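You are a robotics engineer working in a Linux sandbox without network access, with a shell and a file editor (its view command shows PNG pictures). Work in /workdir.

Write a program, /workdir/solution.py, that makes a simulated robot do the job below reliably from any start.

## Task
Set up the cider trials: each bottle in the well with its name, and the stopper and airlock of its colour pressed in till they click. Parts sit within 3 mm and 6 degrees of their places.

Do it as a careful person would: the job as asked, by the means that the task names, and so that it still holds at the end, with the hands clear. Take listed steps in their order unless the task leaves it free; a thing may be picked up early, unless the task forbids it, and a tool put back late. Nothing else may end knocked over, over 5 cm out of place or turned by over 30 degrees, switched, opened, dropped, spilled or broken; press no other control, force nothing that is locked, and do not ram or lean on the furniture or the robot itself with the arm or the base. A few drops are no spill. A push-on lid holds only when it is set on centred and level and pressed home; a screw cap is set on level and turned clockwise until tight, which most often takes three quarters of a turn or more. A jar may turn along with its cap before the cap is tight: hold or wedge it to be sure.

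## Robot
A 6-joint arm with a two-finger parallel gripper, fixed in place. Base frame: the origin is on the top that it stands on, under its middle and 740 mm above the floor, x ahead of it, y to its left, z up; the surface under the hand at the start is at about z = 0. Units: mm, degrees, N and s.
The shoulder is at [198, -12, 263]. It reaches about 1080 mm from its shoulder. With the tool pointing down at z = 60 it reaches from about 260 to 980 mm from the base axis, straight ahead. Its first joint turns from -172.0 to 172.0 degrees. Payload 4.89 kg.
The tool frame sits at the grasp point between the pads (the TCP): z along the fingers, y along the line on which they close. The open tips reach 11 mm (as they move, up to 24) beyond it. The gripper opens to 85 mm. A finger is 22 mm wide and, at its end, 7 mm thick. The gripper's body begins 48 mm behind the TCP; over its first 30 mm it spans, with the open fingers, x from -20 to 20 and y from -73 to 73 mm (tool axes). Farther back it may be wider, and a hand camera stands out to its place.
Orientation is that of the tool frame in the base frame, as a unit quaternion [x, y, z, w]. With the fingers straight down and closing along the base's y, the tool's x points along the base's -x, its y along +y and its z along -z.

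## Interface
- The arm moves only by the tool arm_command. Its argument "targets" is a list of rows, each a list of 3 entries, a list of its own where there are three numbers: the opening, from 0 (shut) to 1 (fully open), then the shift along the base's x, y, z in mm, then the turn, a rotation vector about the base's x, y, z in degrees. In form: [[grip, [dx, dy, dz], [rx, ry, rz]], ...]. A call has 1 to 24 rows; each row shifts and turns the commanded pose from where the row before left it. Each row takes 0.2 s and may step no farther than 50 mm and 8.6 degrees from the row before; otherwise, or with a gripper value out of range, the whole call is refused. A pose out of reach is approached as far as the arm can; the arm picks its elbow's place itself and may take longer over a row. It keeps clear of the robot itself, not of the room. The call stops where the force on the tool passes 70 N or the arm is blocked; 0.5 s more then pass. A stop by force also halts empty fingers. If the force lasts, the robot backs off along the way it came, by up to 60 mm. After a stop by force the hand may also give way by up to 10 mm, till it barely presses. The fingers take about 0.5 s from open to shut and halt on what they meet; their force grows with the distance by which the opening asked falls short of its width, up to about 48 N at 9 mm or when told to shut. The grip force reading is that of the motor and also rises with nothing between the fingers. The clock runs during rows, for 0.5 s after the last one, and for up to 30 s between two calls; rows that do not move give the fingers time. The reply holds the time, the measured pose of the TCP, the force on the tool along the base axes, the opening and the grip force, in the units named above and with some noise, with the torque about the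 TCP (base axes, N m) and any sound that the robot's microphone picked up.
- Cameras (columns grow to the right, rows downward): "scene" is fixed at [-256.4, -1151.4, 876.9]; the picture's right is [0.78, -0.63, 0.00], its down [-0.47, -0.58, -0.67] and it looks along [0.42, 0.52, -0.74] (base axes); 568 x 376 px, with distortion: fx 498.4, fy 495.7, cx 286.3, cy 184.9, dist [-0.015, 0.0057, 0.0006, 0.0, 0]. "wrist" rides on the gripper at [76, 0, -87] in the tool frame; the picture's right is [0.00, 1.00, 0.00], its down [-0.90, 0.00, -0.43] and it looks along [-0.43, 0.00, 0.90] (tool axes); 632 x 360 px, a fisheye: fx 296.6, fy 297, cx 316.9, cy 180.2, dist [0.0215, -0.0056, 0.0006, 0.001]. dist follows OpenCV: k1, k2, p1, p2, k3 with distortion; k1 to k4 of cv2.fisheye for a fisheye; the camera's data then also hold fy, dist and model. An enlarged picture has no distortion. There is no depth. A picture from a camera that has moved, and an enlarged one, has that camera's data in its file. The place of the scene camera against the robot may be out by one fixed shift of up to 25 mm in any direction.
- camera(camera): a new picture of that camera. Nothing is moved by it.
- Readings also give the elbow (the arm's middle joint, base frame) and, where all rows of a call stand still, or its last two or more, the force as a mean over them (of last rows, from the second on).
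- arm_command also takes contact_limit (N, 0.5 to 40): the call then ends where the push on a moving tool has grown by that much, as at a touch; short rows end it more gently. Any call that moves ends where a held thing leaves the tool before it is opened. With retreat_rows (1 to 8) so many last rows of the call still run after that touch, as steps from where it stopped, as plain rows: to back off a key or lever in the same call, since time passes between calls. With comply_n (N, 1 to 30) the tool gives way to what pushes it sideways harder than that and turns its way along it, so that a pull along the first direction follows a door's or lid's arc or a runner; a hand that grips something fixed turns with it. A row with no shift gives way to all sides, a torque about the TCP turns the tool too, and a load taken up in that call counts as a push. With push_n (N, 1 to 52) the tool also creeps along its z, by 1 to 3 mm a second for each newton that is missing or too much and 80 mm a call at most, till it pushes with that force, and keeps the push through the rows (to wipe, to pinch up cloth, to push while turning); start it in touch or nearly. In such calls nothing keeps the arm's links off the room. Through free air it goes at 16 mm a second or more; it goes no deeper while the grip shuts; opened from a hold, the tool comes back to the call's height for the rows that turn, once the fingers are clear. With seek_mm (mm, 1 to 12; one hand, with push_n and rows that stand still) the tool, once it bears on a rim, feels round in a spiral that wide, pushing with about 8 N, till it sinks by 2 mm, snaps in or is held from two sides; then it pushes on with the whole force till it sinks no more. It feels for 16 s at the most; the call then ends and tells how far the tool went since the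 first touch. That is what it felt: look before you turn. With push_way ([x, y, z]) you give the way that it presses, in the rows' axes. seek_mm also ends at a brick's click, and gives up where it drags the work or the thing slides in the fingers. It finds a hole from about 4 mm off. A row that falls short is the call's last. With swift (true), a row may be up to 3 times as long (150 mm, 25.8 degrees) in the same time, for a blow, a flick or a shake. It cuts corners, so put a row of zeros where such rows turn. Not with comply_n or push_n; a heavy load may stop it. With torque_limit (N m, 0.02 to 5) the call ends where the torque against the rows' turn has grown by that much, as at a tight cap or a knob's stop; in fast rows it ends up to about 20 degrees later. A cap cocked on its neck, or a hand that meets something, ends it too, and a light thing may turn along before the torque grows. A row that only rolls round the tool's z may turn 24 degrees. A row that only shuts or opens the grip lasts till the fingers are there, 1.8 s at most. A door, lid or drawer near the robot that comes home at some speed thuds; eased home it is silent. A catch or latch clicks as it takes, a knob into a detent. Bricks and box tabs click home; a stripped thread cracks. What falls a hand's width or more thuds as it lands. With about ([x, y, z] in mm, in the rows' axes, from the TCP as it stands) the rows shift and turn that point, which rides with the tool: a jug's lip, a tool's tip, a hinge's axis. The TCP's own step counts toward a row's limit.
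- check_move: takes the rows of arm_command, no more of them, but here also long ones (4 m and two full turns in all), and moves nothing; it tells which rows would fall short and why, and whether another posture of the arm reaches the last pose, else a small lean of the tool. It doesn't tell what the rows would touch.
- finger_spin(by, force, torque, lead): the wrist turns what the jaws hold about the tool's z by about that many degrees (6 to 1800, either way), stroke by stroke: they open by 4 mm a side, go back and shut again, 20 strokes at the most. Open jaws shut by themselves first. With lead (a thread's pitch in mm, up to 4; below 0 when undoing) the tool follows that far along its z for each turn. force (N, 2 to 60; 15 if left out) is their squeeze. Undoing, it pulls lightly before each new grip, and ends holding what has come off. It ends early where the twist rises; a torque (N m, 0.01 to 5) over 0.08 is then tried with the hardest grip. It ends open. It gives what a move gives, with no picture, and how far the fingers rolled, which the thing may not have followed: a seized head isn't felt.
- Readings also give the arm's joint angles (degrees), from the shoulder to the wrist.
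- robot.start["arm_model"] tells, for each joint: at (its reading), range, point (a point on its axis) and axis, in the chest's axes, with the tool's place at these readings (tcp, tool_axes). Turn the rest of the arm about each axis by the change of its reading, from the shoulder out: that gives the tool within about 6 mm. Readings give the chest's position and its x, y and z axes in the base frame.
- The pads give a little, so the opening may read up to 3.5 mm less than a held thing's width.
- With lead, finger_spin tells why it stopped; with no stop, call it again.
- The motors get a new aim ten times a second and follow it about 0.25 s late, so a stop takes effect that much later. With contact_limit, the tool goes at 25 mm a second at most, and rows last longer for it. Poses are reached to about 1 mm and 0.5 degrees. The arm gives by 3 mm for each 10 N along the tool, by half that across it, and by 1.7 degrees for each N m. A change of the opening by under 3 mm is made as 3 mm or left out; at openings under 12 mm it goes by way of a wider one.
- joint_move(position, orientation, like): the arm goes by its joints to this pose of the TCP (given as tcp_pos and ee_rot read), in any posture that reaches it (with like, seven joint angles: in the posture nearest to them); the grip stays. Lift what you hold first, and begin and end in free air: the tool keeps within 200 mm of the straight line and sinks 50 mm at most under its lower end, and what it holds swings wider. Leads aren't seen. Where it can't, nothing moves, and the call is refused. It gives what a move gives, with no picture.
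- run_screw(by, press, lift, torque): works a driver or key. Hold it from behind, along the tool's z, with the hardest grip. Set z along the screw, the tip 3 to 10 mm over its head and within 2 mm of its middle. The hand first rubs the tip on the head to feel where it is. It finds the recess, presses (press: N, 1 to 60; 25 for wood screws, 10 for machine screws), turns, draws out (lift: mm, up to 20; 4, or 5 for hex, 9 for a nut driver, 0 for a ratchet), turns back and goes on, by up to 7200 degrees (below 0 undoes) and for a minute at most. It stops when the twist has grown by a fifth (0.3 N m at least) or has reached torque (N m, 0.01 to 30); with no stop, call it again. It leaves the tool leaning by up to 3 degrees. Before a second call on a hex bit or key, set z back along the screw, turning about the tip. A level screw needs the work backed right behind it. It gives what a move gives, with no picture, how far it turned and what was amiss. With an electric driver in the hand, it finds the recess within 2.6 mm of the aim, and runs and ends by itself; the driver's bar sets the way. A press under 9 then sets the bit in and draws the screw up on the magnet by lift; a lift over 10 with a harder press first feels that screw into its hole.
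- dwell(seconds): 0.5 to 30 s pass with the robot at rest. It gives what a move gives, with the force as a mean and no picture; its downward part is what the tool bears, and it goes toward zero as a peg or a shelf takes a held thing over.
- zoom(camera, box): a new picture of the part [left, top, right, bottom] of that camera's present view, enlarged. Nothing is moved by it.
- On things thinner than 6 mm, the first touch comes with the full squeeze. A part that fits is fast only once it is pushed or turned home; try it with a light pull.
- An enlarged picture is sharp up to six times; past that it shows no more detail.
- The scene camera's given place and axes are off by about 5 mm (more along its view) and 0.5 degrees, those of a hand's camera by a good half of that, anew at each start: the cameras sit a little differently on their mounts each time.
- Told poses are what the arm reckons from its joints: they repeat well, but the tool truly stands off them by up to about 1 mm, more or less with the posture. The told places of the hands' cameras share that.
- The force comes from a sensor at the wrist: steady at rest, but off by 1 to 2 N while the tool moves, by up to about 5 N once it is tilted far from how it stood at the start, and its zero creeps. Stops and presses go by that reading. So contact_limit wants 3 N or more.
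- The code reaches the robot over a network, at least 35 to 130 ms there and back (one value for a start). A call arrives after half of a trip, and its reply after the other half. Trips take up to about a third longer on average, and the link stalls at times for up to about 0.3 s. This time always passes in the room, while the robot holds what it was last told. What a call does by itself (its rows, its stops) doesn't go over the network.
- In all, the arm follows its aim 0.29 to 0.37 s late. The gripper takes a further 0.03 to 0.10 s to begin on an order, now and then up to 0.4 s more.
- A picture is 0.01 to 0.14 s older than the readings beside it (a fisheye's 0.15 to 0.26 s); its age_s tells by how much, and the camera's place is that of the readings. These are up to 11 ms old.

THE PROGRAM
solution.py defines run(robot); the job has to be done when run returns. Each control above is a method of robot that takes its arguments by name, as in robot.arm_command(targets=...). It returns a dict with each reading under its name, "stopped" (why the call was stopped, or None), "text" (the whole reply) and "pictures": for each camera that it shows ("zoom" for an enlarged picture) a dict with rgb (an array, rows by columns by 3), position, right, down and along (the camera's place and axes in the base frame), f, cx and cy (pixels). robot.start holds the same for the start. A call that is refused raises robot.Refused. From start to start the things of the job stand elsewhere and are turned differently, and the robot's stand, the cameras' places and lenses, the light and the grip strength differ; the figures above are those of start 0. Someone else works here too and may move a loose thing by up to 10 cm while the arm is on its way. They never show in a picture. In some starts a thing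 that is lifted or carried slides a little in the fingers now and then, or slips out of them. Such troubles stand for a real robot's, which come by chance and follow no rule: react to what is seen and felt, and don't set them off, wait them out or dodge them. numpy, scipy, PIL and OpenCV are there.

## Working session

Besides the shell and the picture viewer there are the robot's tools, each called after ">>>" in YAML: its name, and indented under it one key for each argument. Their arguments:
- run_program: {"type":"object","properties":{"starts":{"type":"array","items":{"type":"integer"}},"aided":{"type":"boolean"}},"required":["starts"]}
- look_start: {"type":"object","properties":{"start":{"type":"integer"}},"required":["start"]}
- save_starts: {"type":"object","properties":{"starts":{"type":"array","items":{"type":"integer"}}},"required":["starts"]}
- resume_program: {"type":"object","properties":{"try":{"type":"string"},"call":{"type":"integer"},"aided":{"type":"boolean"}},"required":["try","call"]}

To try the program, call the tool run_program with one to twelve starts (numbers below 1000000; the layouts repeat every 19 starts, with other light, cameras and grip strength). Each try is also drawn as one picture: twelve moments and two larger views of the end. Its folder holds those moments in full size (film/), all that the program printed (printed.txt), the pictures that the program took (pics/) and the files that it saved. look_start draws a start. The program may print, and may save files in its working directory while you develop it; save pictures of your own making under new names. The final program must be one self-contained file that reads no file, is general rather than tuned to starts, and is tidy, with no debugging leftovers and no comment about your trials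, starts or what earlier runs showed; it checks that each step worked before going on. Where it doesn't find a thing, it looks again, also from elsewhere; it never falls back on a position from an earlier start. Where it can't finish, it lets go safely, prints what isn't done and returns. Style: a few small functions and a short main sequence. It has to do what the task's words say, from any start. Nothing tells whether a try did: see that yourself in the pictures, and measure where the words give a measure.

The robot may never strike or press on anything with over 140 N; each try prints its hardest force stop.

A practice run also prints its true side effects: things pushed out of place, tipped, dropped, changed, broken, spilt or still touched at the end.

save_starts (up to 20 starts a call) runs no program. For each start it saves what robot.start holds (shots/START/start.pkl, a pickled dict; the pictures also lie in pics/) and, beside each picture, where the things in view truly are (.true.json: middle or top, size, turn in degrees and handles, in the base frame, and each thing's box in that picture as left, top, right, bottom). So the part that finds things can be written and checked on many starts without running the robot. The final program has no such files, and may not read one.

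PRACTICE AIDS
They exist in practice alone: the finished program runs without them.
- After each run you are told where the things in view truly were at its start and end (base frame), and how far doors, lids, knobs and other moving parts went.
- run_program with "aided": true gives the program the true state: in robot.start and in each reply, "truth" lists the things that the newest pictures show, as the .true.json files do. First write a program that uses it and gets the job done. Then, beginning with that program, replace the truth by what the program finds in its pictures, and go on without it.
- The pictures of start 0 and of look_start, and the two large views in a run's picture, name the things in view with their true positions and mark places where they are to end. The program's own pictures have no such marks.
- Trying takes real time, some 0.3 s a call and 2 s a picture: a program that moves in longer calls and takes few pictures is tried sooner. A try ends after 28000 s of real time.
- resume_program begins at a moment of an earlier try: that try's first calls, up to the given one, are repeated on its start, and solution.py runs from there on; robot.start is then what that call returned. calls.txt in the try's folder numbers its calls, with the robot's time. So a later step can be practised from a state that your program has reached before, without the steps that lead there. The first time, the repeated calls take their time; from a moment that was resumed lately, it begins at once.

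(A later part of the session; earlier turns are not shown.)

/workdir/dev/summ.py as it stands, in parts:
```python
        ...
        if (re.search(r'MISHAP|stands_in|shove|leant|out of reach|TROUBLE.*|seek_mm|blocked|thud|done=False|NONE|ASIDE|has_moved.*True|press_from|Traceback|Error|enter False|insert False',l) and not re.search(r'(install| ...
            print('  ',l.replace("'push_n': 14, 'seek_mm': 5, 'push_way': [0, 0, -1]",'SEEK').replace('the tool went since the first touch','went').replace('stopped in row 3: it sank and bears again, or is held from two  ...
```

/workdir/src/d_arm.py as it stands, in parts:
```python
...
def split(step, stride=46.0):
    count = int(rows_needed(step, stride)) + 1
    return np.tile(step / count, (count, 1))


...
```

```bash
cd /workdir; grep -v '^ (\|^$' runs/028_start21/trace.txt | sed -n '1,/^\[29[0-9] /p' | grep -v "find_part .* \(stopper\|airlock\)\|install TROUBLE\|insert TROUBLE\|survey\|hover c" | cut -c1-175 | sed "s/'push_n': 14, 'seek_mm': 5, 'push_way': \[0, 0, -1\]/SEEK/" | tail -n +5 | head -90
```

```text
[26 54s] find_part green bottle 0.61 err[ 0.3  0.8 -0.5] tilt0/0 
[31 64s] best_transfer yellow airlock c29 w34+16 phi30 tilt12 ASIDE (8.1s)
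[34 79s] sight_part yellow airlock moved[ 3.2 -2.6  0.2] sup0.60 err[ 3.7 -1.2 -8.9] tilt10/0 
[38 86s]     cmd {'contact_limit': 8.0} [206.5, -495.1, 88.4] F [-0.9, -0.4, 0.1] w 50.0 0.1   
[40 89s] pick w33.5 g16.3 F[-0.7  0.   0.1] 
[43 96s]   held [ 1.7  0.  -8.3 -0.4 -9.3  0.3] sup0.88 w33.5 g16.8  err[-0.1  1.5 -0.5] tilt81/80
[45 100s]     cmd {'contact_limit': 5} [-14.1, -520.0, 18.0] F [0.8, -1.3, 0.9] w 33.5 16.5  stopped in row 2: TOUCH 
[47 103s] put_down  
[47 103s] install green bottle done=False
[52 109s] find_part yellow bottle 0.71 err[ 0.6  1.3 -0.5] tilt0/0 
[52 109s] best_transfer yellow bottle c19 w28+16 phi0 tilt0 
[55 117s] sight_part yellow bottle moved[-0.1 -0.7 -0.2] sup0.81 err[ 0.5  0.6 -0.7] tilt0/0 
[59 124s]     cmd {'contact_limit': 8.0} [347.5, -392.0, 136.8] F [-0.4, 0.1, 1.1] w 44.5 0.1   
[61 127s]     cmd {} [346.6, -392.1, 194.5] F [0.0, 0.0, 0.5] w 23.2 0.1  stopped in row 5: the held thing left the tool 
[61 127s] pick TROUBLE it didn't come up with the hand
[71 139s] find_part red bottle 0.60 err[ 1.3  1.9 -0.5] tilt0/0 
[71 139s] find_part yellow bottle 0.61 err[ 1.1  0.9 -0.5] tilt0/0 
[71 139s] find_part green bottle 0.52 err[ 0.8  1.2 -0.5] tilt0/0 
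[71 139s] recover  (19.6s)
[76 166s] find_part red bottle 0.69 err[ 0.2  1.  -0.5] tilt0/0 
[76 166s] best_transfer red bottle c19 w28+16 phi0 tilt0 
[80 179s] sight_part red bottle moved[-0.6  0.5  1. ] sup0.87 err[-0.4  1.5  0.5] tilt1/0 
[82 183s]     cmd {'contact_limit': 8.0} [340.9, -199.9, 137.7] F [-0.7, -0.3, 1.0] w 44.5 0.1   
[84 187s] pick w28.8 g22.6 F[-0.1 -0.4 -3.1] 
[86 191s]   held [-0.4 -1.4 -0.6 -0.3 -0.5  0. ] sup0.75 w28.8 g22.6  err[1.4 0.4 1.8] tilt1/1
[86 191s] measure_seat [0.8 0.1 0. ] sup0.98 
[88 196s]     cmd {'contact_limit': 8.0} [205.0, -310.6, 146.1] F [-0.2, -0.1, -2.2] w 28.8 22.7  stopped in row 2: TOUCH 
[88 196s] enter True left[-0.  -0.1  1.8] F[-0.2 -0.1 -2.2] 
[90 198s] insert True 
[91 198s] sight_part red bottle moved[1.2 0.1 0.9] sup0.74 err[1.6 0.7 0.5] tilt0/0 
[91 198s] install red bottle done=True
[96 204s] find_part green bottle 0.65 err[ 0.9  0.9 -0.5] tilt0/0 
[96 204s] best_transfer green bottle c23 w28+16 phi10 tilt10 (3.2s)
[99 212s] sight_part green bottle moved[0.8 0.8 0.8] sup0.79 err[1.6 1.7 0.3] tilt0/0 
[102 217s]     cmd {'contact_limit': 8.0} [112.8, -397.3, 144.8] F [-0.3, 0.0, 1.2] w 44.5 0.0   
[104 221s] pick w29.5 g25.8 F[-0.3  0.1 -3.2] 
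[107 226s]     cmd {} [129.3, -416.8, 205.7] F [-0.2, 0.0, 0.9] w 42.0 0.1 thud, thud  
[107 226s] MISHAP dropped green bottle 1 6 [ 129.3 -416.8  205.7]
[107 226s] hover TROUBLE the arm was stopped on its way
[118 243s] find_part yellow bottle 0.57 err[ 0.   0.1 -0.5] tilt0/0 
[118 243s] find_part green bottle 0.51 err[43.3 12.7  0.7] tilt93/90 
[118 243s] recover  (18.8s)
[123 266s] find_part yellow bottle 0.71 err[ 0.2  0.6 -0.5] tilt0/0 
[123 266s] best_transfer yellow bottle c19 w28+16 phi0 tilt0 (3.2s)
[127 280s] sight_part yellow bottle moved[ 0.   0.6 -0.3] sup0.79 err[ 0.2  1.2 -0.8] tilt0/0 
[129 285s]     cmd {'contact_limit': 8.0} [347.4, -391.7, 136.9] F [-0.2, 0.4, 1.4] w 44.8 0.0   
[131 288s] pick w29.2 g23.7 F[ 0.1 -0.2 -3.3] 
[133 292s]   held [-0.3 -0.4  0.5 -0.5  1.2  0.1] sup0.74 w29.2 g24.4  err[-1.  -0.5 -0.6] tilt1/0
[133 292s] measure_seat [-0.7  0.7  0. ] sup0.92 
[135 297s]     cmd {'contact_limit': 8.0} [205.1, -397.7, 145.1] F [-0.4, -0.7, -2.1] w 29.2 24.5  stopped in row 3: TOUCH 
[135 297s] enter True left[-0.1 -0.7 -0.7] F[-0.4 -0.7 -2.1] 
[137 300s] insert True 
[138 300s] sight_part yellow bottle moved[-0.8  0.1 -1.8] sup0.59 err[-0.4 -0.2 -2.2] tilt0/0 
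[138 300s] install yellow bottle done=True
[143 306s] find_part green bottle 0.62 err[0.1 0.8 0.1] tilt90/90 
[143 306s] best_transfer green bottle NONE 
[143 306s] best_transfer green bottle NONE 
[148 332s]     cmd {'contact_limit': 8.0} [42.1, -513.3, 31.6] F [-0.9, 0.0, 1.0] w 0.0 34.1   
[149 336s]     cmd {'contact_limit': 8.0} [-17.6, -453.1, 31.3] F [-0.3, 0.0, 1.0] w 0.0 34.6   
[151 339s] shove  
[151 339s] install green bottle done=False
[156 350s] find_part green bottle 0.68 err[44.7 13.4  0.7] tilt93/90 
[156 350s] best_transfer green bottle c49 w56+16 phi-60 tilt33 
[159 357s] sight_part green bottle moved[-1.9  0.5 -0.2] sup0.66 err[42.8 13.9  0.4] tilt88/90 
[161 362s]     cmd {'contact_limit': 8.0} [8.4, -398.6, 40.1] F [-0.7, 0.2, 0.6] w 72.8 0.1   
[163 365s] pick w55.5 g19.2 F[-0.5  0.4 -3.2] 
[165 370s]   held [ 4.  -0.4  1.9  0.6 21.   0.8] sup0.58 w55.5 g19.8  err[-0.5 -1.  47. ] tilt21/174
[165 370s] measure_seat [-1.   0.1  0. ] sup0.88 
[168 377s]     cmd {'contact_limit': 8.0} [205.9, -503.6, 125.9] F [0.7, -0.1, -3.3] w 55.2 17.6  stopped in row 1: TOUCH 
[169 394s]     cmd {SEEK} [208.2, -498.8, 124.5] F [-3.2, -0.9, 6.3] w 55.2 18.0   the tool went since the first touch: [2.3, 5.2
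[169 394s] enter False left[ 1.9  5.1 44.8] F[ 0.7 -0.6  4.6] 
[172 397s]   held [-2.9 -0.  -3.5 -0.5 -1.1 -0.4] sup0.56 w55.2 g17.3  err[-1.4  4.2 44.4] tilt1/175
[172 397s] measure_seat [-0.7  0.4  0. ] sup0.91 
[176 404s]     cmd {'contact_limit': 8.0} [206.7, -499.0, 123.8] F [0.6, -0.3, -3.0] w 55.2 17.3  stopped in row 1: TOUCH 
[177 422s]     cmd {SEEK} [202.6, -495.9, 122.6] F [-0.4, -1.6, 4.1] w 55.2 17.5   the tool went since the first touch: [-3.7, 3.
[177 422s] enter False left[-3.8  3.3 44. ] F[ 1.  -0.7  4.6] 
[180 424s]   held [ 0.8 -0.4 -0.9 -0.4  0.3 -0.4] sup0.53 w55.2 g17.5  err[-1.3  5.  44.1] tilt1/175
[180 424s] measure_seat [-0.7  0.5  0. ] sup0.93 
[182 430s]     cmd {'contact_limit': 8.0} [206.6, -499.5, 122.6] F [0.9, -0.3, -3.0] w 55.2 17.9  stopped in row 1: TOUCH 
[183 447s]     cmd {SEEK} [205.6, -494.4, 121.2] F [-3.4, -1.8, 6.6] w 55.2 17.3   the tool went since the first touch: [-1.0, 5.
[183 447s] enter False left[-1.3  4.6 43.8] F[ 0.8 -0.7  4.6] 
[186 452s]   held [ 1.9 -1.5 -0.5  0.2  1.9  0.1] sup0.57 w55.2 g17.6  err[-4.2  6.1 45.1] tilt2/174
[190 459s]     cmd {'contact_limit': 5} [351.9, -187.5, 96.3] F [0.6, 0.1, -2.9] w 55.2 20.6  stopped in row 1: TOUCH 
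[192 462s] put_down  
[192 462s] recover  
[197 468s] find_part green bottle 0.32 err[-4.8  2.8 35.3] tilt0/180 
[207 484s] find_part green bottle 0.47 err[ 1.1  0.7 44.8] tilt0/180 (4.5s)
[212 509s] find_part green bottle 0.26 err[ 22.7  -7.9 -34. ] tilt85/180 
[223 530s] find_part green bottle 0.44 err[ 1.   0.3 45.5] tilt0/180 (3.9s)
[229 559s] find_part green bottle 0.30 err[-0.2  6.1 31.7] tilt0/180 
```

```bash
cd /workdir && grep -h " pick w" runs/028*/trace.txt | awk '{print $4,$5}' | tr -d 'wg' | awk '{k=int($1/3+0.5)*3; a[k]=a[k]" "int($2)} END{for(k in a) print k":",a[k]}'; python3 - <<'E'
import glob,json,os
# map my call numbers to picture files
L=[l.split() for l in open('/workdir/runs/028_start21/calls.txt')]
z=[int(l[0]) for l in L if l[-1] in('zoom','camera')]
P=sorted(glob.glob('/workdir/runs/028_start21/pics/*.png'))[2:]
for n,p in zip(z,P):
    if 138<n<160: print(n,os.path.basename(p))
E
grep -v '^ (\|^$' runs/028_start36/trace.txt | grep "green bottle\|pick\|shove\|MISHAP" | cut -c1-150 | head -48
```

```text
15:  11
24:  8 8 9 10 8 9 9 8 8 7 8 7 7 7 6 7 8 8 8 12 8 10 9
27:  7 22 20
30:  22 25 23 27 27 27 33 33 34 25 26 26 22 23 25 26 26 26
33:  16 20 21 22 23 22 22 28 28 25 28 21 22 21 22 19 22 21 21 26 26
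54:  18 24
57:  19 21 18 26
140 115_zoom.png
142 116_zoom.png
143 120_zoom.png
153 133_zoom.png
155 135_zoom.png
156 137_zoom.png
159 139_zoom.png
[21 38s] find_part green bottle 0.63 err[-0.1  0.2 -0.5] tilt0/0 
[26 61s] find_part green bottle 0.65 err[ 0.6 -0.4 -0.5] tilt0/0 
[26 61s] best_transfer green bottle c18 w28+16 phi0 tilt0 
[29 72s] sight_part green bottle moved[-0.  -0.4  1. ] sup0.83 err[ 0.6 -0.8  0.5] tilt0/0 
[33 80s] pick w29.1 g26.9 F[ 0.   0.  -4.1] 
[36 89s] MISHAP dropped green bottle 21 21 [ 598.4 -308.3  203.1]
[46 104s] find_part green bottle 0.51 err[ 34.7 -39.1  -2.3] tilt90/90 (5.1s)
[56 142s] find_part green bottle 0.48 err[ 27.5 -29.6  -4.9] tilt100/90 
[56 142s] best_transfer green bottle c37 w56+16 phi40 tilt60 ASIDE 
[59 153s] sight_part green bottle moved[ 3.3 -4.2  3.8] sup0.80 err[ 30.8 -33.8  -1.1] tilt93/90 
[63 160s] pick w55.5 g26.7 F[-2.9  1.  -3.6] 
[86 207s] pick w28.5 g26.9 F[ 0.2 -0.3 -3.8] 
[100 225s] find_part green bottle 0.32 err[ 6.1 -3.5 34.4] tilt0/180 
[111 247s] find_part green bottle 0.37 err[ 0.3 -1.7 41. ] tilt0/180 (4.7s)
[116 274s] find_part green bottle 0.24 err[-3.7 -2.3 27.4] tilt0/180 
[126 290s] find_part green bottle 0.37 err[ 0.4 -1.5 46.8] tilt0/180 (4.1s)
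[131 314s] find_part green bottle 0.47 err[ 0.3 -1.4 45.3] tilt0/180 
[131 314s] best_transfer green bottle c18 w28+16 phi0 tilt0 (3.2s)
[135 327s] sight_part green bottle moved[ 0.8  0.5 -0.4] sup0.54 err[ 1.  -0.9 44.9] tilt0/180 
[142 338s] pick TROUBLE the fingers didn't get hold of it
[158 366s] find_part green bottle 0.31 err[-0.1 -1.6 45.2] tilt0/180 (3.8s)
[172 413s] pick w28.5 g26.7 F[-0.5  0.4 -3.9] 
[186 433s] find_part green bottle 0.18 err[-7.8 -2.4 26.7] tilt0/180 
[197 452s] find_part green bottle 0.41 err[ 1.1 -2.9 42.1] tilt0/180 (5.7s)
[202 478s] find_part green bottle 0.24 err[ 4.6 21.8 -0.5] tilt0/180 
[212 498s] find_part green bottle 0.34 err[ 0.8 -3.1 40.1] tilt0/180 (5.9s)
[217 521s] find_part green bottle 0.22 err[-3.4 -2.3 27.3] tilt0/180 
[227 539s] find_part green bottle 0.29 err[-0.3 -1.1 41.2] tilt0/180 (5.6s)
[232 562s] find_part green bottle 0.32 err[-0.1 -4.4 40.5] tilt0/180 
[242 579s] find_part green bottle 0.40 err[ 1.  -1.5 42.5] tilt0/180 (4.3s)
[247 602s] find_part green bottle 0.23 err[-3.5 -2.1 27.6] tilt0/180 
[257 618s] find_part green bottle 0.39 err[ 0.5 -1.4 45.4] tilt0/180 (4.6s)
[262 640s] find_part green bottle 0.27 err[-1.6 -6.6 35.5] tilt0/180 
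[272 658s] find_part green bottle 0.32 err[ 0.3 -1.5 44.3] tilt0/180 (3.6s)
[277 681s] find_part green bottle 0.25 err[ 3.6 19.2 -0.5] tilt0/180 
[287 700s] find_part green bottle 0.39 err[ 1.2 -2.5 43.5] tilt0/180 (5.6s)
[292 724s] find_part green bottle 0.46 err[ 0.2 -1.1 45.7] tilt0/180 
[292 724s] best_transfer green bottle c18 w28+16 phi0 tilt0 (3.2s)
[296 737s] sight_part green bottle moved[ 1.1  0.  -0.2] sup0.54 err[ 1.3 -1.  45.5] tilt0/180 
[301 746s] pick TROUBLE the fingers didn't get hold of it
[306 751s] find_part green bottle 0.39 err[ 0.1 -1.2 41.4] tilt0/180 
[316 771s] find_part green bottle 0.39 err[ 0.3 -2.3 45.4] tilt0/180 (5.4s)
[321 794s] find_part green bottle 0.37 err[ 0.5 -2.9 38.2] tilt0/180 
[331 810s] find_part green bottle 0.31 err[ 0.3 -1.5 43.1] tilt0/180 (5.9s)
[336 833s] find_part green bottle 0.31 err[-0.3 -4.9 39.2] tilt0/180 
[346 851s] find_part green bottle 0.42 err[ 0.7 -1.9 45.7] tilt0/180 (4.3s)
[351 874s] find_part green bottle 0.24 err[ 4.1 20.8 -0.5] tilt0/180 
[361 892s] find_part green bottle 0.36 err[ 0.4 -1.5 47.3] tilt0/180 (5.1s)
```

```bash
cd /workdir && wc -l src/*.py && cat src/a_model.py
```

```text
  392 src/a_model.py
  278 src/b_vision.py
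  174 src/c_fit.py
  114 src/d_arm.py
  114 src/e_plan.py
  156 src/f_look.py
  320 src/g_job.py
 1548 total
"""Set up the cider trials: bottles into their wells, then the stoppers, then the airlocks.

Every part is a solid of revolution.  It is found by its colour and outline in pictures of the
hand camera, taken with a grasp that suits both its place and its seat, measured again in the
fingers, and put in by touch.  Units are mm, degrees and N; poses are 4 x 4 matrices.
"""
import copy
import itertools
from collections import Counter
from contextlib import suppress
from dataclasses import dataclass, replace
from functools import lru_cache, partial

import cv2
import numpy as np
from scipy.spatial.transform import Rotation

# ---------------------------------------------------------------- the things of the job

COLOURS = ("red", "yellow", "green")
UP = np.array([0.0, 0.0, 1.0])

RACK_TOP, WELL_FLOOR, WELL_RADIUS, RIM_RADIUS = 36.0, 8.0, 29.0, 34.0
WELLS = (-90.0, 0.0, 90.0)
PLATE_OFFSET, PLATE_HALF, PLATE_TOP = -53.0, (36.0, 13.0), 36.3
BOARD_HALF, BOARD_TOP = (85.0, 50.0), 6.0
BOSSES = [(x, *boss) for x in (-55.0, 0.0, 55.0)       # x, y, height, radius, radius of its hole
          for boss in ((25.0, 26.0, 12.0, 4.7), (-28.0, 12.0, 13.0, 9.5))]
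LEAFLET_HALF_WIDTH, LEAFLET_HEIGHT, LEAFLET_LEAN, LEAFLET_DEPTH = 210.0, 265.0, 134.0, 195.0


@dataclass(frozen=True)
class Kind:
    """A solid of revolution, measured along its axis from its middle."""
    name: str
    pieces: tuple       # convex pieces from the bottom up: (is coloured, (height, radius), ...)
    hole: tuple         # (height, radius) of the dark opening in its top, if it has one
    holds: tuple        # stretches by which it can be pinched: (radius, from height, to height)
    squeeze: float      # by how much the jaws close past its width; more would fling it if it slipped
    seat: float         # height of its middle above the table when it is home
    entry: float        # how far it goes into its seat

    @property
    def rings(self):
        return np.array([ring for piece in self.pieces for ring in piece[1:]])

    @property
    def half_length(self):
        return self.rings[-1, 0]


BOTTLE = Kind("bottle",
              ((False, (-67.5, 26), (-65.5, 28), (-57.5, 28)),
               (True, (-57.5, 28.1), (6.5, 28.1)),
               (False, (6.5, 28), (14, 28), (27, 24), (42, 12.8)),
               (False, (42, 12.7), (59.5, 12.7)),
               (False, (59.5, 14.2), (66.5, 14.2), (67.5, 13.2))),
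              hole=(66.5, 9.0), holds=((14.2, 59.5, 66.5), (28.1, -40, 10)), squeeze=5.0, seat=75.5, entry=28.0)
STOPPER = Kind("stopper",
               ((True, (-13, 7.5), (-9, 8.6), (1, 8.9)),
                (True, (1, 14.2), (12, 14.2), (13, 13.2))),
               hole=(11.5, 4.1), holds=((14.2, 1, 12), (8.9, -12, 1)), squeeze=6.0, seat=142.0, entry=14.0)
AIRLOCK = Kind("airlock",
               ((True, (-42, 2.7), (-40.5, 3.85), (-24, 3.85)),
                (True, (-24, 7), (-16, 15.5), (30, 15.5)),
                (True, (30, 16.9), (40, 16.9), (42, 15.3))),
               hole=(), holds=((15.5, -16, 29), (16.9, 30, 40)), squeeze=5.0, seat=179.0, entry=18.0)
KINDS = (BOTTLE, STOPPER, AIRLOCK)


class Trouble(Exception):
    """A step did not work out."""


# ---------------------------------------------------------------- geometry

def unit(v):
    return v / np.maximum(np.linalg.norm(v, axis=-1, keepdims=True), 1e-9)


def angle(a, b):
    return np.degrees(np.arccos(np.clip(np.sum(unit(a) * unit(b), -1), -1, 1)))


def heading(degrees):
    a = np.radians(degrees)
    return np.stack([np.cos(a), np.sin(a), np.zeros_like(a)], -1)


def frame(origin, z, x=(0.8, 0.6, 0.001)):
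    """The pose with this origin and z axis whose x axis is nearest to x."""
    origin, z, x = np.broadcast_arrays(origin, unit(np.asarray(z, float)), x)
    y = unit(np.cross(z, x))
    pose = np.zeros(z.shape[:-1] + (4, 4))
    pose[..., :3, :] = np.stack([np.cross(y, z), y, z, origin], -1)
    pose[..., 3, 3] = 1
    return pose


def turned(rotvec):
    pose = np.tile(np.eye(4), np.shape(rotvec)[:-1] + (1, 1))
    pose[..., :3, :3] = Rotation.from_rotvec(rotvec, degrees=True).as_matrix()
    return pose


def shifted(pose, shift):
    shift = np.asarray(shift, float)
    moved = pose + np.zeros(shift.shape[:-1] + (1, 1))
    moved[..., :3, 3] += shift
    return moved


def apply(pose, points):
    return points @ np.swapaxes(pose[..., :3, :3], -1, -2) + pose[..., None, :3, 3]


def grid(*axes):
    return np.stack(np.meshgrid(*axes, indexing="ij"), -1).reshape(-1, len(axes)).astype(float)


def circle(radius, centre, count=16):
    return radius * heading(np.arange(count) * 360 / count) + centre


@lru_cache
def piece_points(piece):
    return np.vstack([circle(radius, height * UP, 48) for height, radius in piece[1:]])


def box_distance(points, low, high):
    out = np.maximum(np.subtract(low, points), points - high)
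    return np.linalg.norm(np.maximum(out, 0), axis=-1) + np.minimum(out.max(-1), 0)


def round_distance(height, radial, rings):
    """Distance to a convex solid of revolution, from cylinder coordinates."""
    heights, radii = np.transpose(rings)
    along = np.maximum(heights[0] - height, height - heights[-1])
    across = radial - np.interp(height, heights, radii)
    return np.hypot(np.maximum(along, 0), np.maximum(across, 0)) + np.minimum(np.maximum(along, across), 0)


@dataclass(frozen=True, eq=False)
class Part:
    """A bottle, stopper or airlock; the z axis of its pose points from its foot to its top."""
    kind: Kind
    colour: str
    pose: np.ndarray

    def __str__(self):
        return f"{self.colour} {self.kind.name}"

    @property
    def key(self):
        return self.kind, self.colour

    @property
    def centre(self):
        return self.pose[:3, 3]

    @property
    def axis(self):
        return self.pose[:3, 2]

    def at(self, pose):
        return replace(self, pose=pose)

    def surface(self):
        heights = np.linspace(-1, 1, int(self.kind.half_length / 6) + 2) * self.kind.half_length
        radii = np.interp(heights, *self.kind.rings.T)
        return apply(self.pose, np.vstack([circle(r, h * UP, 8) for h, r in zip(heights, radii)]))

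    def distance(self, points):
        offset = points - self.centre
        span = np.linalg.norm(offset, axis=-1)
        distance = span - self.kind.half_length - 8
        near = distance < 80
        height = offset[near] @ self.axis
        radial = np.sqrt(np.maximum(span[near] ** 2 - height ** 2, 0))
        distance[near] = np.min([round_distance(height, radial, p[1:]) for p in self.kind.pieces], 0)
        return distance


def room_distance(p):
    """The wall, its shelf and the corner where the jars are kept, in the frame of the screwed-down rack."""
    shelf = box_distance(p, (-1500, 285, 600), (-180, 500, 930))
    jars = box_distance(p, (-900, 280, -50), (-385, 500, 130))
    return np.minimum.reduce([420 - p[..., 1], shelf, jars])


def rack_distance(p):
    block = box_distance(p, (-135, -70, -50), (135, 45, RACK_TOP))
    flange = box_distance(p, (-150, -70, -50), (150, 45, 6))
    from_well = np.hypot(np.min([abs(p[..., 0] - x) for x in WELLS], 0), p[..., 1])
    well = np.minimum(WELL_RADIUS - from_well, p[..., 2] - WELL_FLOOR)
    return np.minimum.reduce([np.maximum(block, well), flange, room_distance(p)])


def board_distance(p):
    distance = box_distance(p, (*np.negative(BOARD_HALF), -50), (*BOARD_HALF, BOARD_TOP))
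    near = distance < 60
    bosses = [round_distance(p[near, 2], np.hypot(p[near, 0] - x, p[near, 1] - y), ((-50, radius), (top, radius)))
              for x, y, top, radius, _ in BOSSES]
    distance[near] = np.min([distance[near], *bosses], 0)
    return distance


def leaflet_distance(p):
    """The leaflet leans back towards +y from its front edge."""
    face = (p[..., 2] * LEAFLET_LEAN - p[..., 1] * LEAFLET_HEIGHT) / np.hypot(LEAFLET_LEAN, LEAFLET_HEIGHT)
    box = box_distance(p, (-LEAFLET_HALF_WIDTH, 0, -50), (LEAFLET_HALF_WIDTH, LEAFLET_DEPTH, LEAFLET_HEIGHT))
    return np.maximum(face, box) - 4


def plinth_distance(p):
    return box_distance(p, (-135, -240, -50), (150, 115, 100))


def stand_distance(p):
    return np.minimum(plinth_distance(p), np.hypot(p[..., 0] + 85, p[..., 1] + 175) - 38)


SHAPES = {"rack": rack_distance, "board": board_distance, "leaflet": leaflet_distance}


@dataclass(frozen=True)
class World:
    """What is known to stand on the table."""
    fixtures: dict      # poses by name
    parts: dict         # parts by key
    wells: dict         # place of each colour's well along the rack
    floor: float = 0.0

    def home(self, kind, colour):
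        well = apply(self.fixtures["rack"], np.array([[self.wells[colour], 0, kind.seat]]))[0]
        return Part(kind, colour, frame(well, UP))

    def changed(self, add=(), drop=()):
        parts = {**self.parts, **{part.key: part for part in add}}
        gone = [part.key for part in drop]
        return replace(self, parts={key: part for key, part in parts.items() if key not in gone})

    def distance(self, points):
        distance = np.minimum(points[..., 2] - self.floor, stand_distance(points))
        for name, pose in self.fixtures.items():
            distance = np.minimum(distance, SHAPES[name]((points - pose[:3, 3]) @ pose[:3, :3]))
        for part in self.parts.values():
            distance = np.minimum(distance, part.distance(points))
        return distance

    def hides(self, points, eye):
        """Whether something stands between the eye and each of the points."""
        steps = np.array([5, 10, 16, 24, 33, 45, 60, 80, 100, 125, 150, 180, 210, 240])[:, None]
        sight = (eye - points)[..., None, :]
        reach = np.minimum(steps, np.linalg.norm(sight, axis=-1, keepdims=True))
        return (self.distance(points[..., None, :] + reach * unit(sight)) < 0).any(-1)


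# ---------------------------------------------------------------- the arm's shape and reach

SHOULDER = np.array([60.0, 0.0, 263.0])
UPPER_ARM, FOREARM, SIDE_OFFSET, WRIST_LINK, TOOL_LENGTH = 425.0, 392.0, 134.0, 100.0, 242.0
JOINT_RANGE = np.array([[-165, -60, 8, -60, 20, -170], [165, 108, 157, 255, 140, 170]], float)
CAMERA = frame(np.array([76.0, 0.0, -87.0]), (-0.43, 0.0, 0.903), (0.0, 1.0, 0.0))
TIP, FULL_OPENING = 24.0, 85.0
CRUISE_HEIGHT, LIFTS = 130.0, (0, 40, 80, 125, 175, 230, 300)


def forward(joints):
    """The tool's pose, and the arm as balls (centres, radii), for these joint angles."""
    q = np.radians(np.moveaxis(joints, -1, 0))[..., None]
    out = heading(joints[..., 0])
    side = np.cross(UP, out)
    pitch = q[1] + q[2] - q[3]
    elbow = SHOULDER + UPPER_ARM * (np.sin(q[1]) * out + np.cos(q[1]) * UP)
    wrist = elbow + FOREARM * (np.sin(q[1] + q[2]) * out + np.cos(q[1] + q[2]) * UP)
    link = np.cos(pitch) * out - np.sin(pitch) * UP
    z = np.cos(q[4]) * side + np.sin(q[4]) * np.cross(side, link)
    x = -np.cos(q[5]) * link - np.sin(q[5]) * np.cross(z, link)
    knee = wrist + SIDE_OFFSET * side
    hub = knee + WRIST_LINK * link
    balls = [(elbow + (wrist - elbow) * t + 7 * side, 42) for t in np.linspace(0.1, 0.9, 9)] + [(wrist, 68)]
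    balls += [(elbow + y * side, 72) for y in (15, 80, 145)]
    balls += [(elbow + (SHOULDER - elbow) * t + 138 * side, 56) for t in (0.15, 0.3, 0.45)]
    balls += [(wrist + 65 * side, 47), (knee - 18 * link, 48), (knee + 45 * link, 46),
              (hub - 18 * z, 50), (hub + 45 * z, 46)]
    centres, radii = zip(*balls)
    return frame(hub + TOOL_LENGTH * z, z, x), np.stack(centres, -2), np.array(radii, float)


def inverse(pose):
    """The joint angles for tool poses, in the posture that the arm starts in; NaN if out of reach."""
    x, y, z, tcp = np.moveaxis(pose[..., :3, :], -1, 0)
    hub = tcp - TOOL_LENGTH * z - SHOULDER
    with np.errstate(invalid="ignore"):
        pan = np.arctan2(hub[..., 1], hub[..., 0]) - np.arcsin(SIDE_OFFSET / np.hypot(hub[..., 0], hub[..., 1]))
        out = heading(np.degrees(pan))
        pitch = np.arctan2(-np.sum(z * out, -1), -z[..., 2])
        link = np.cos(pitch)[..., None] * out - np.sin(pitch)[..., None] * UP
        wrist = hub - WRIST_LINK * link
        ahead, height = np.sum(wrist * out, -1), wrist[..., 2]
        bend = np.arccos((ahead ** 2 + height ** 2 - UPPER_ARM ** 2 - FOREARM ** 2) / (2 * UPPER_ARM * FOREARM))
        lift = np.arctan2(ahead, height) - np.arctan2(FOREARM * np.sin(bend), UPPER_ARM + FOREARM * np.cos(bend))
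        swing = np.arccos(np.sum(z * np.cross(UP, out), -1))
    roll = np.arctan2(np.sum(y * link, -1), -np.sum(x * link, -1))
    joints = np.degrees(np.stack([pan, lift, bend, lift + bend - pitch, swing, roll], -1))
    valid = np.all((joints > JOINT_RANGE[0]) & (joints < JOINT_RANGE[1]), -1) & (ahead > 140)
    return np.where(valid[..., None], joints, np.nan)


def tip_reach(opening):
    return np.interp(opening, (28, 42, 56, FULL_OPENING), (TIP, 23, 20.5, 11))


def hand_balls(opening):
    """The hand as rows of (x, y, z, radius) in the tool frame, a margin included for its bulk."""
    inner, tip = opening / 2, tip_reach(opening)
    finger = np.vstack([grid((-11, -4, 4, 11), (inner, inner + 7.5), tip - np.array([0, 8, 18, 28, 37]), [0]),
                        grid((-7, 7), [inner + 13], tip - np.array([6, 18, 30]), [0]),
                        grid((-6, 6), [inner + 15], [tip - 48], [15]),
                        [[0, inner / 2 + 38, -48, 15], [0, inner / 5 + 52, -70, 15], [0, 20, -72, 26]]])
    body = [[82, 0, -97, 28], [55, 0, -112, 14], [0, 0, -105, 42], [0, 0, -135, 42], [0, 0, -165, 44],
            [-38, 0, -92, 20], [-38, 0, -115, 20]]
    return np.vstack([body, finger, finger * (1, -1, 1, 1)])


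def finger_hulls(opening):
    """Corners of the convex bodies by which the hand blocks its camera's view."""
    inner, tip = opening / 2, tip_reach(opening)
    pad = np.vstack([grid((-12, 12), (inner - 0.7, inner + 9), (tip + 1, tip - 40)),
                     grid((-9, 9), [inner + 16], (tip - 4, tip - 40))])
    links = np.vstack([grid((-21, 21), (inner - 2, inner + 30), [tip - 38]), grid((-21, 21), (4, inner / 2 + 55), [-55])])
    palm = grid((-21, 21), (0, 30), (-47, -55))
    return [body * (1, side, 1) for body in (pad, links, palm) for side in (-1, 1)]


def clearance(world, joints, opening, held=None):
    """Least gap between the world and the arm, the hand and what it holds; -inf where out of reach."""
    gaps = np.full(joints.shape[:-1], -np.inf)
    valid = ~np.isnan(joints[..., 0])
    tool, centres, radii = forward(joints[valid])
    balls = hand_balls(opening)
    if held is not None:
        balls = np.vstack([balls, np.pad(held.surface(), ((0, 0), (0, 1)))])
    hand = apply(tool, balls[:, :3])
    camera_to_forearm = (np.linalg.norm(hand[:, :1] - centres, axis=-1) - radii)[:, :10].min(-1) - 33
    links = np.minimum(world.distance(centres) - 6, plinth_distance(centres) - 35) - radii
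    gaps[valid] = np.minimum.reduce([(world.distance(hand) - balls[:, 3]).min(-1), camera_to_forearm, links.min(-1)])
    return gaps


def raised(joints, lift):
    """The posture with the hand higher by about this much, leaning as before."""
    pose = forward(joints)[0]
    inward = unit((SHOULDER - pose[:3, 3]) * (1, 1, 0))
    options = inverse(shifted(pose, lift * UP + np.outer((0, 25, 50, 100, 160, -50, -100), inward)))
    return next((q for q in options if not np.isnan(q[0])), joints)


def detours(world, start, goal, opening, held, margin):
    """Free postures beside the straight way from start to goal, the nearest first."""
    random = np.random.default_rng(0)
    postures = np.linspace(start, goal, 500) + random.normal(size=(500, 6)) * (18, 20, 28, 40, 25, 20)
    postures = inverse(forward(postures)[0])
    postures = postures[clearance(world, postures, opening, held) > margin + 8]
    return postures[np.argsort(sum(np.linalg.norm(postures - end, axis=1) for end in (start, goal)))[:60]]


def find_route(world, start, goal, opening, held=None):
    """Postures from start to goal with free ways between them, above loose things if possible; or None."""
    def free(a, b, floor=0):
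        way = np.linspace(a, b, int(np.abs(b - a).max() / 1.5) + 2)
        from_ends = np.abs(way[:, None] - (start, goal)).max(-1)
        least, above = np.minimum((ends - 3 + from_ends).min(1), margin), replace(world, floor=floor)
        return all(np.all(clearance(above, way[::n], opening, held) >= least[::n]) for n in (8, 1))

    def top(postures):
        heights = forward(np.array(postures))[0][:, 2, 3]
        return heights.max() + 0.1 * heights.sum()

    ends = clearance(world, np.array([start, goal]), opening, held)
    for floor, margin in ((CRUISE_HEIGHT if held is None else RACK_TOP, 22), (0, 22), (0, 8)):
        ups, downs = ([q for q in (raised(end, lift) for lift in LIFTS) if free(q, q, floor) and free(end, q)][:5]
                      for end in (start, goal))
        for up, down in sorted(itertools.product(ups, downs), key=top):
            if free(up, down, floor):
                return [start, up, down, goal]
        for middle in detours(world, ups[-1], downs[-1], opening, held, margin) if ups and downs else ():
            up, down = (next((q for q in side[::-2] if free(q, middle, floor)), None) for side in (ups, downs))
            if up is not None and down is not None:
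                return [start, up, middle, down, goal]
    return None
```

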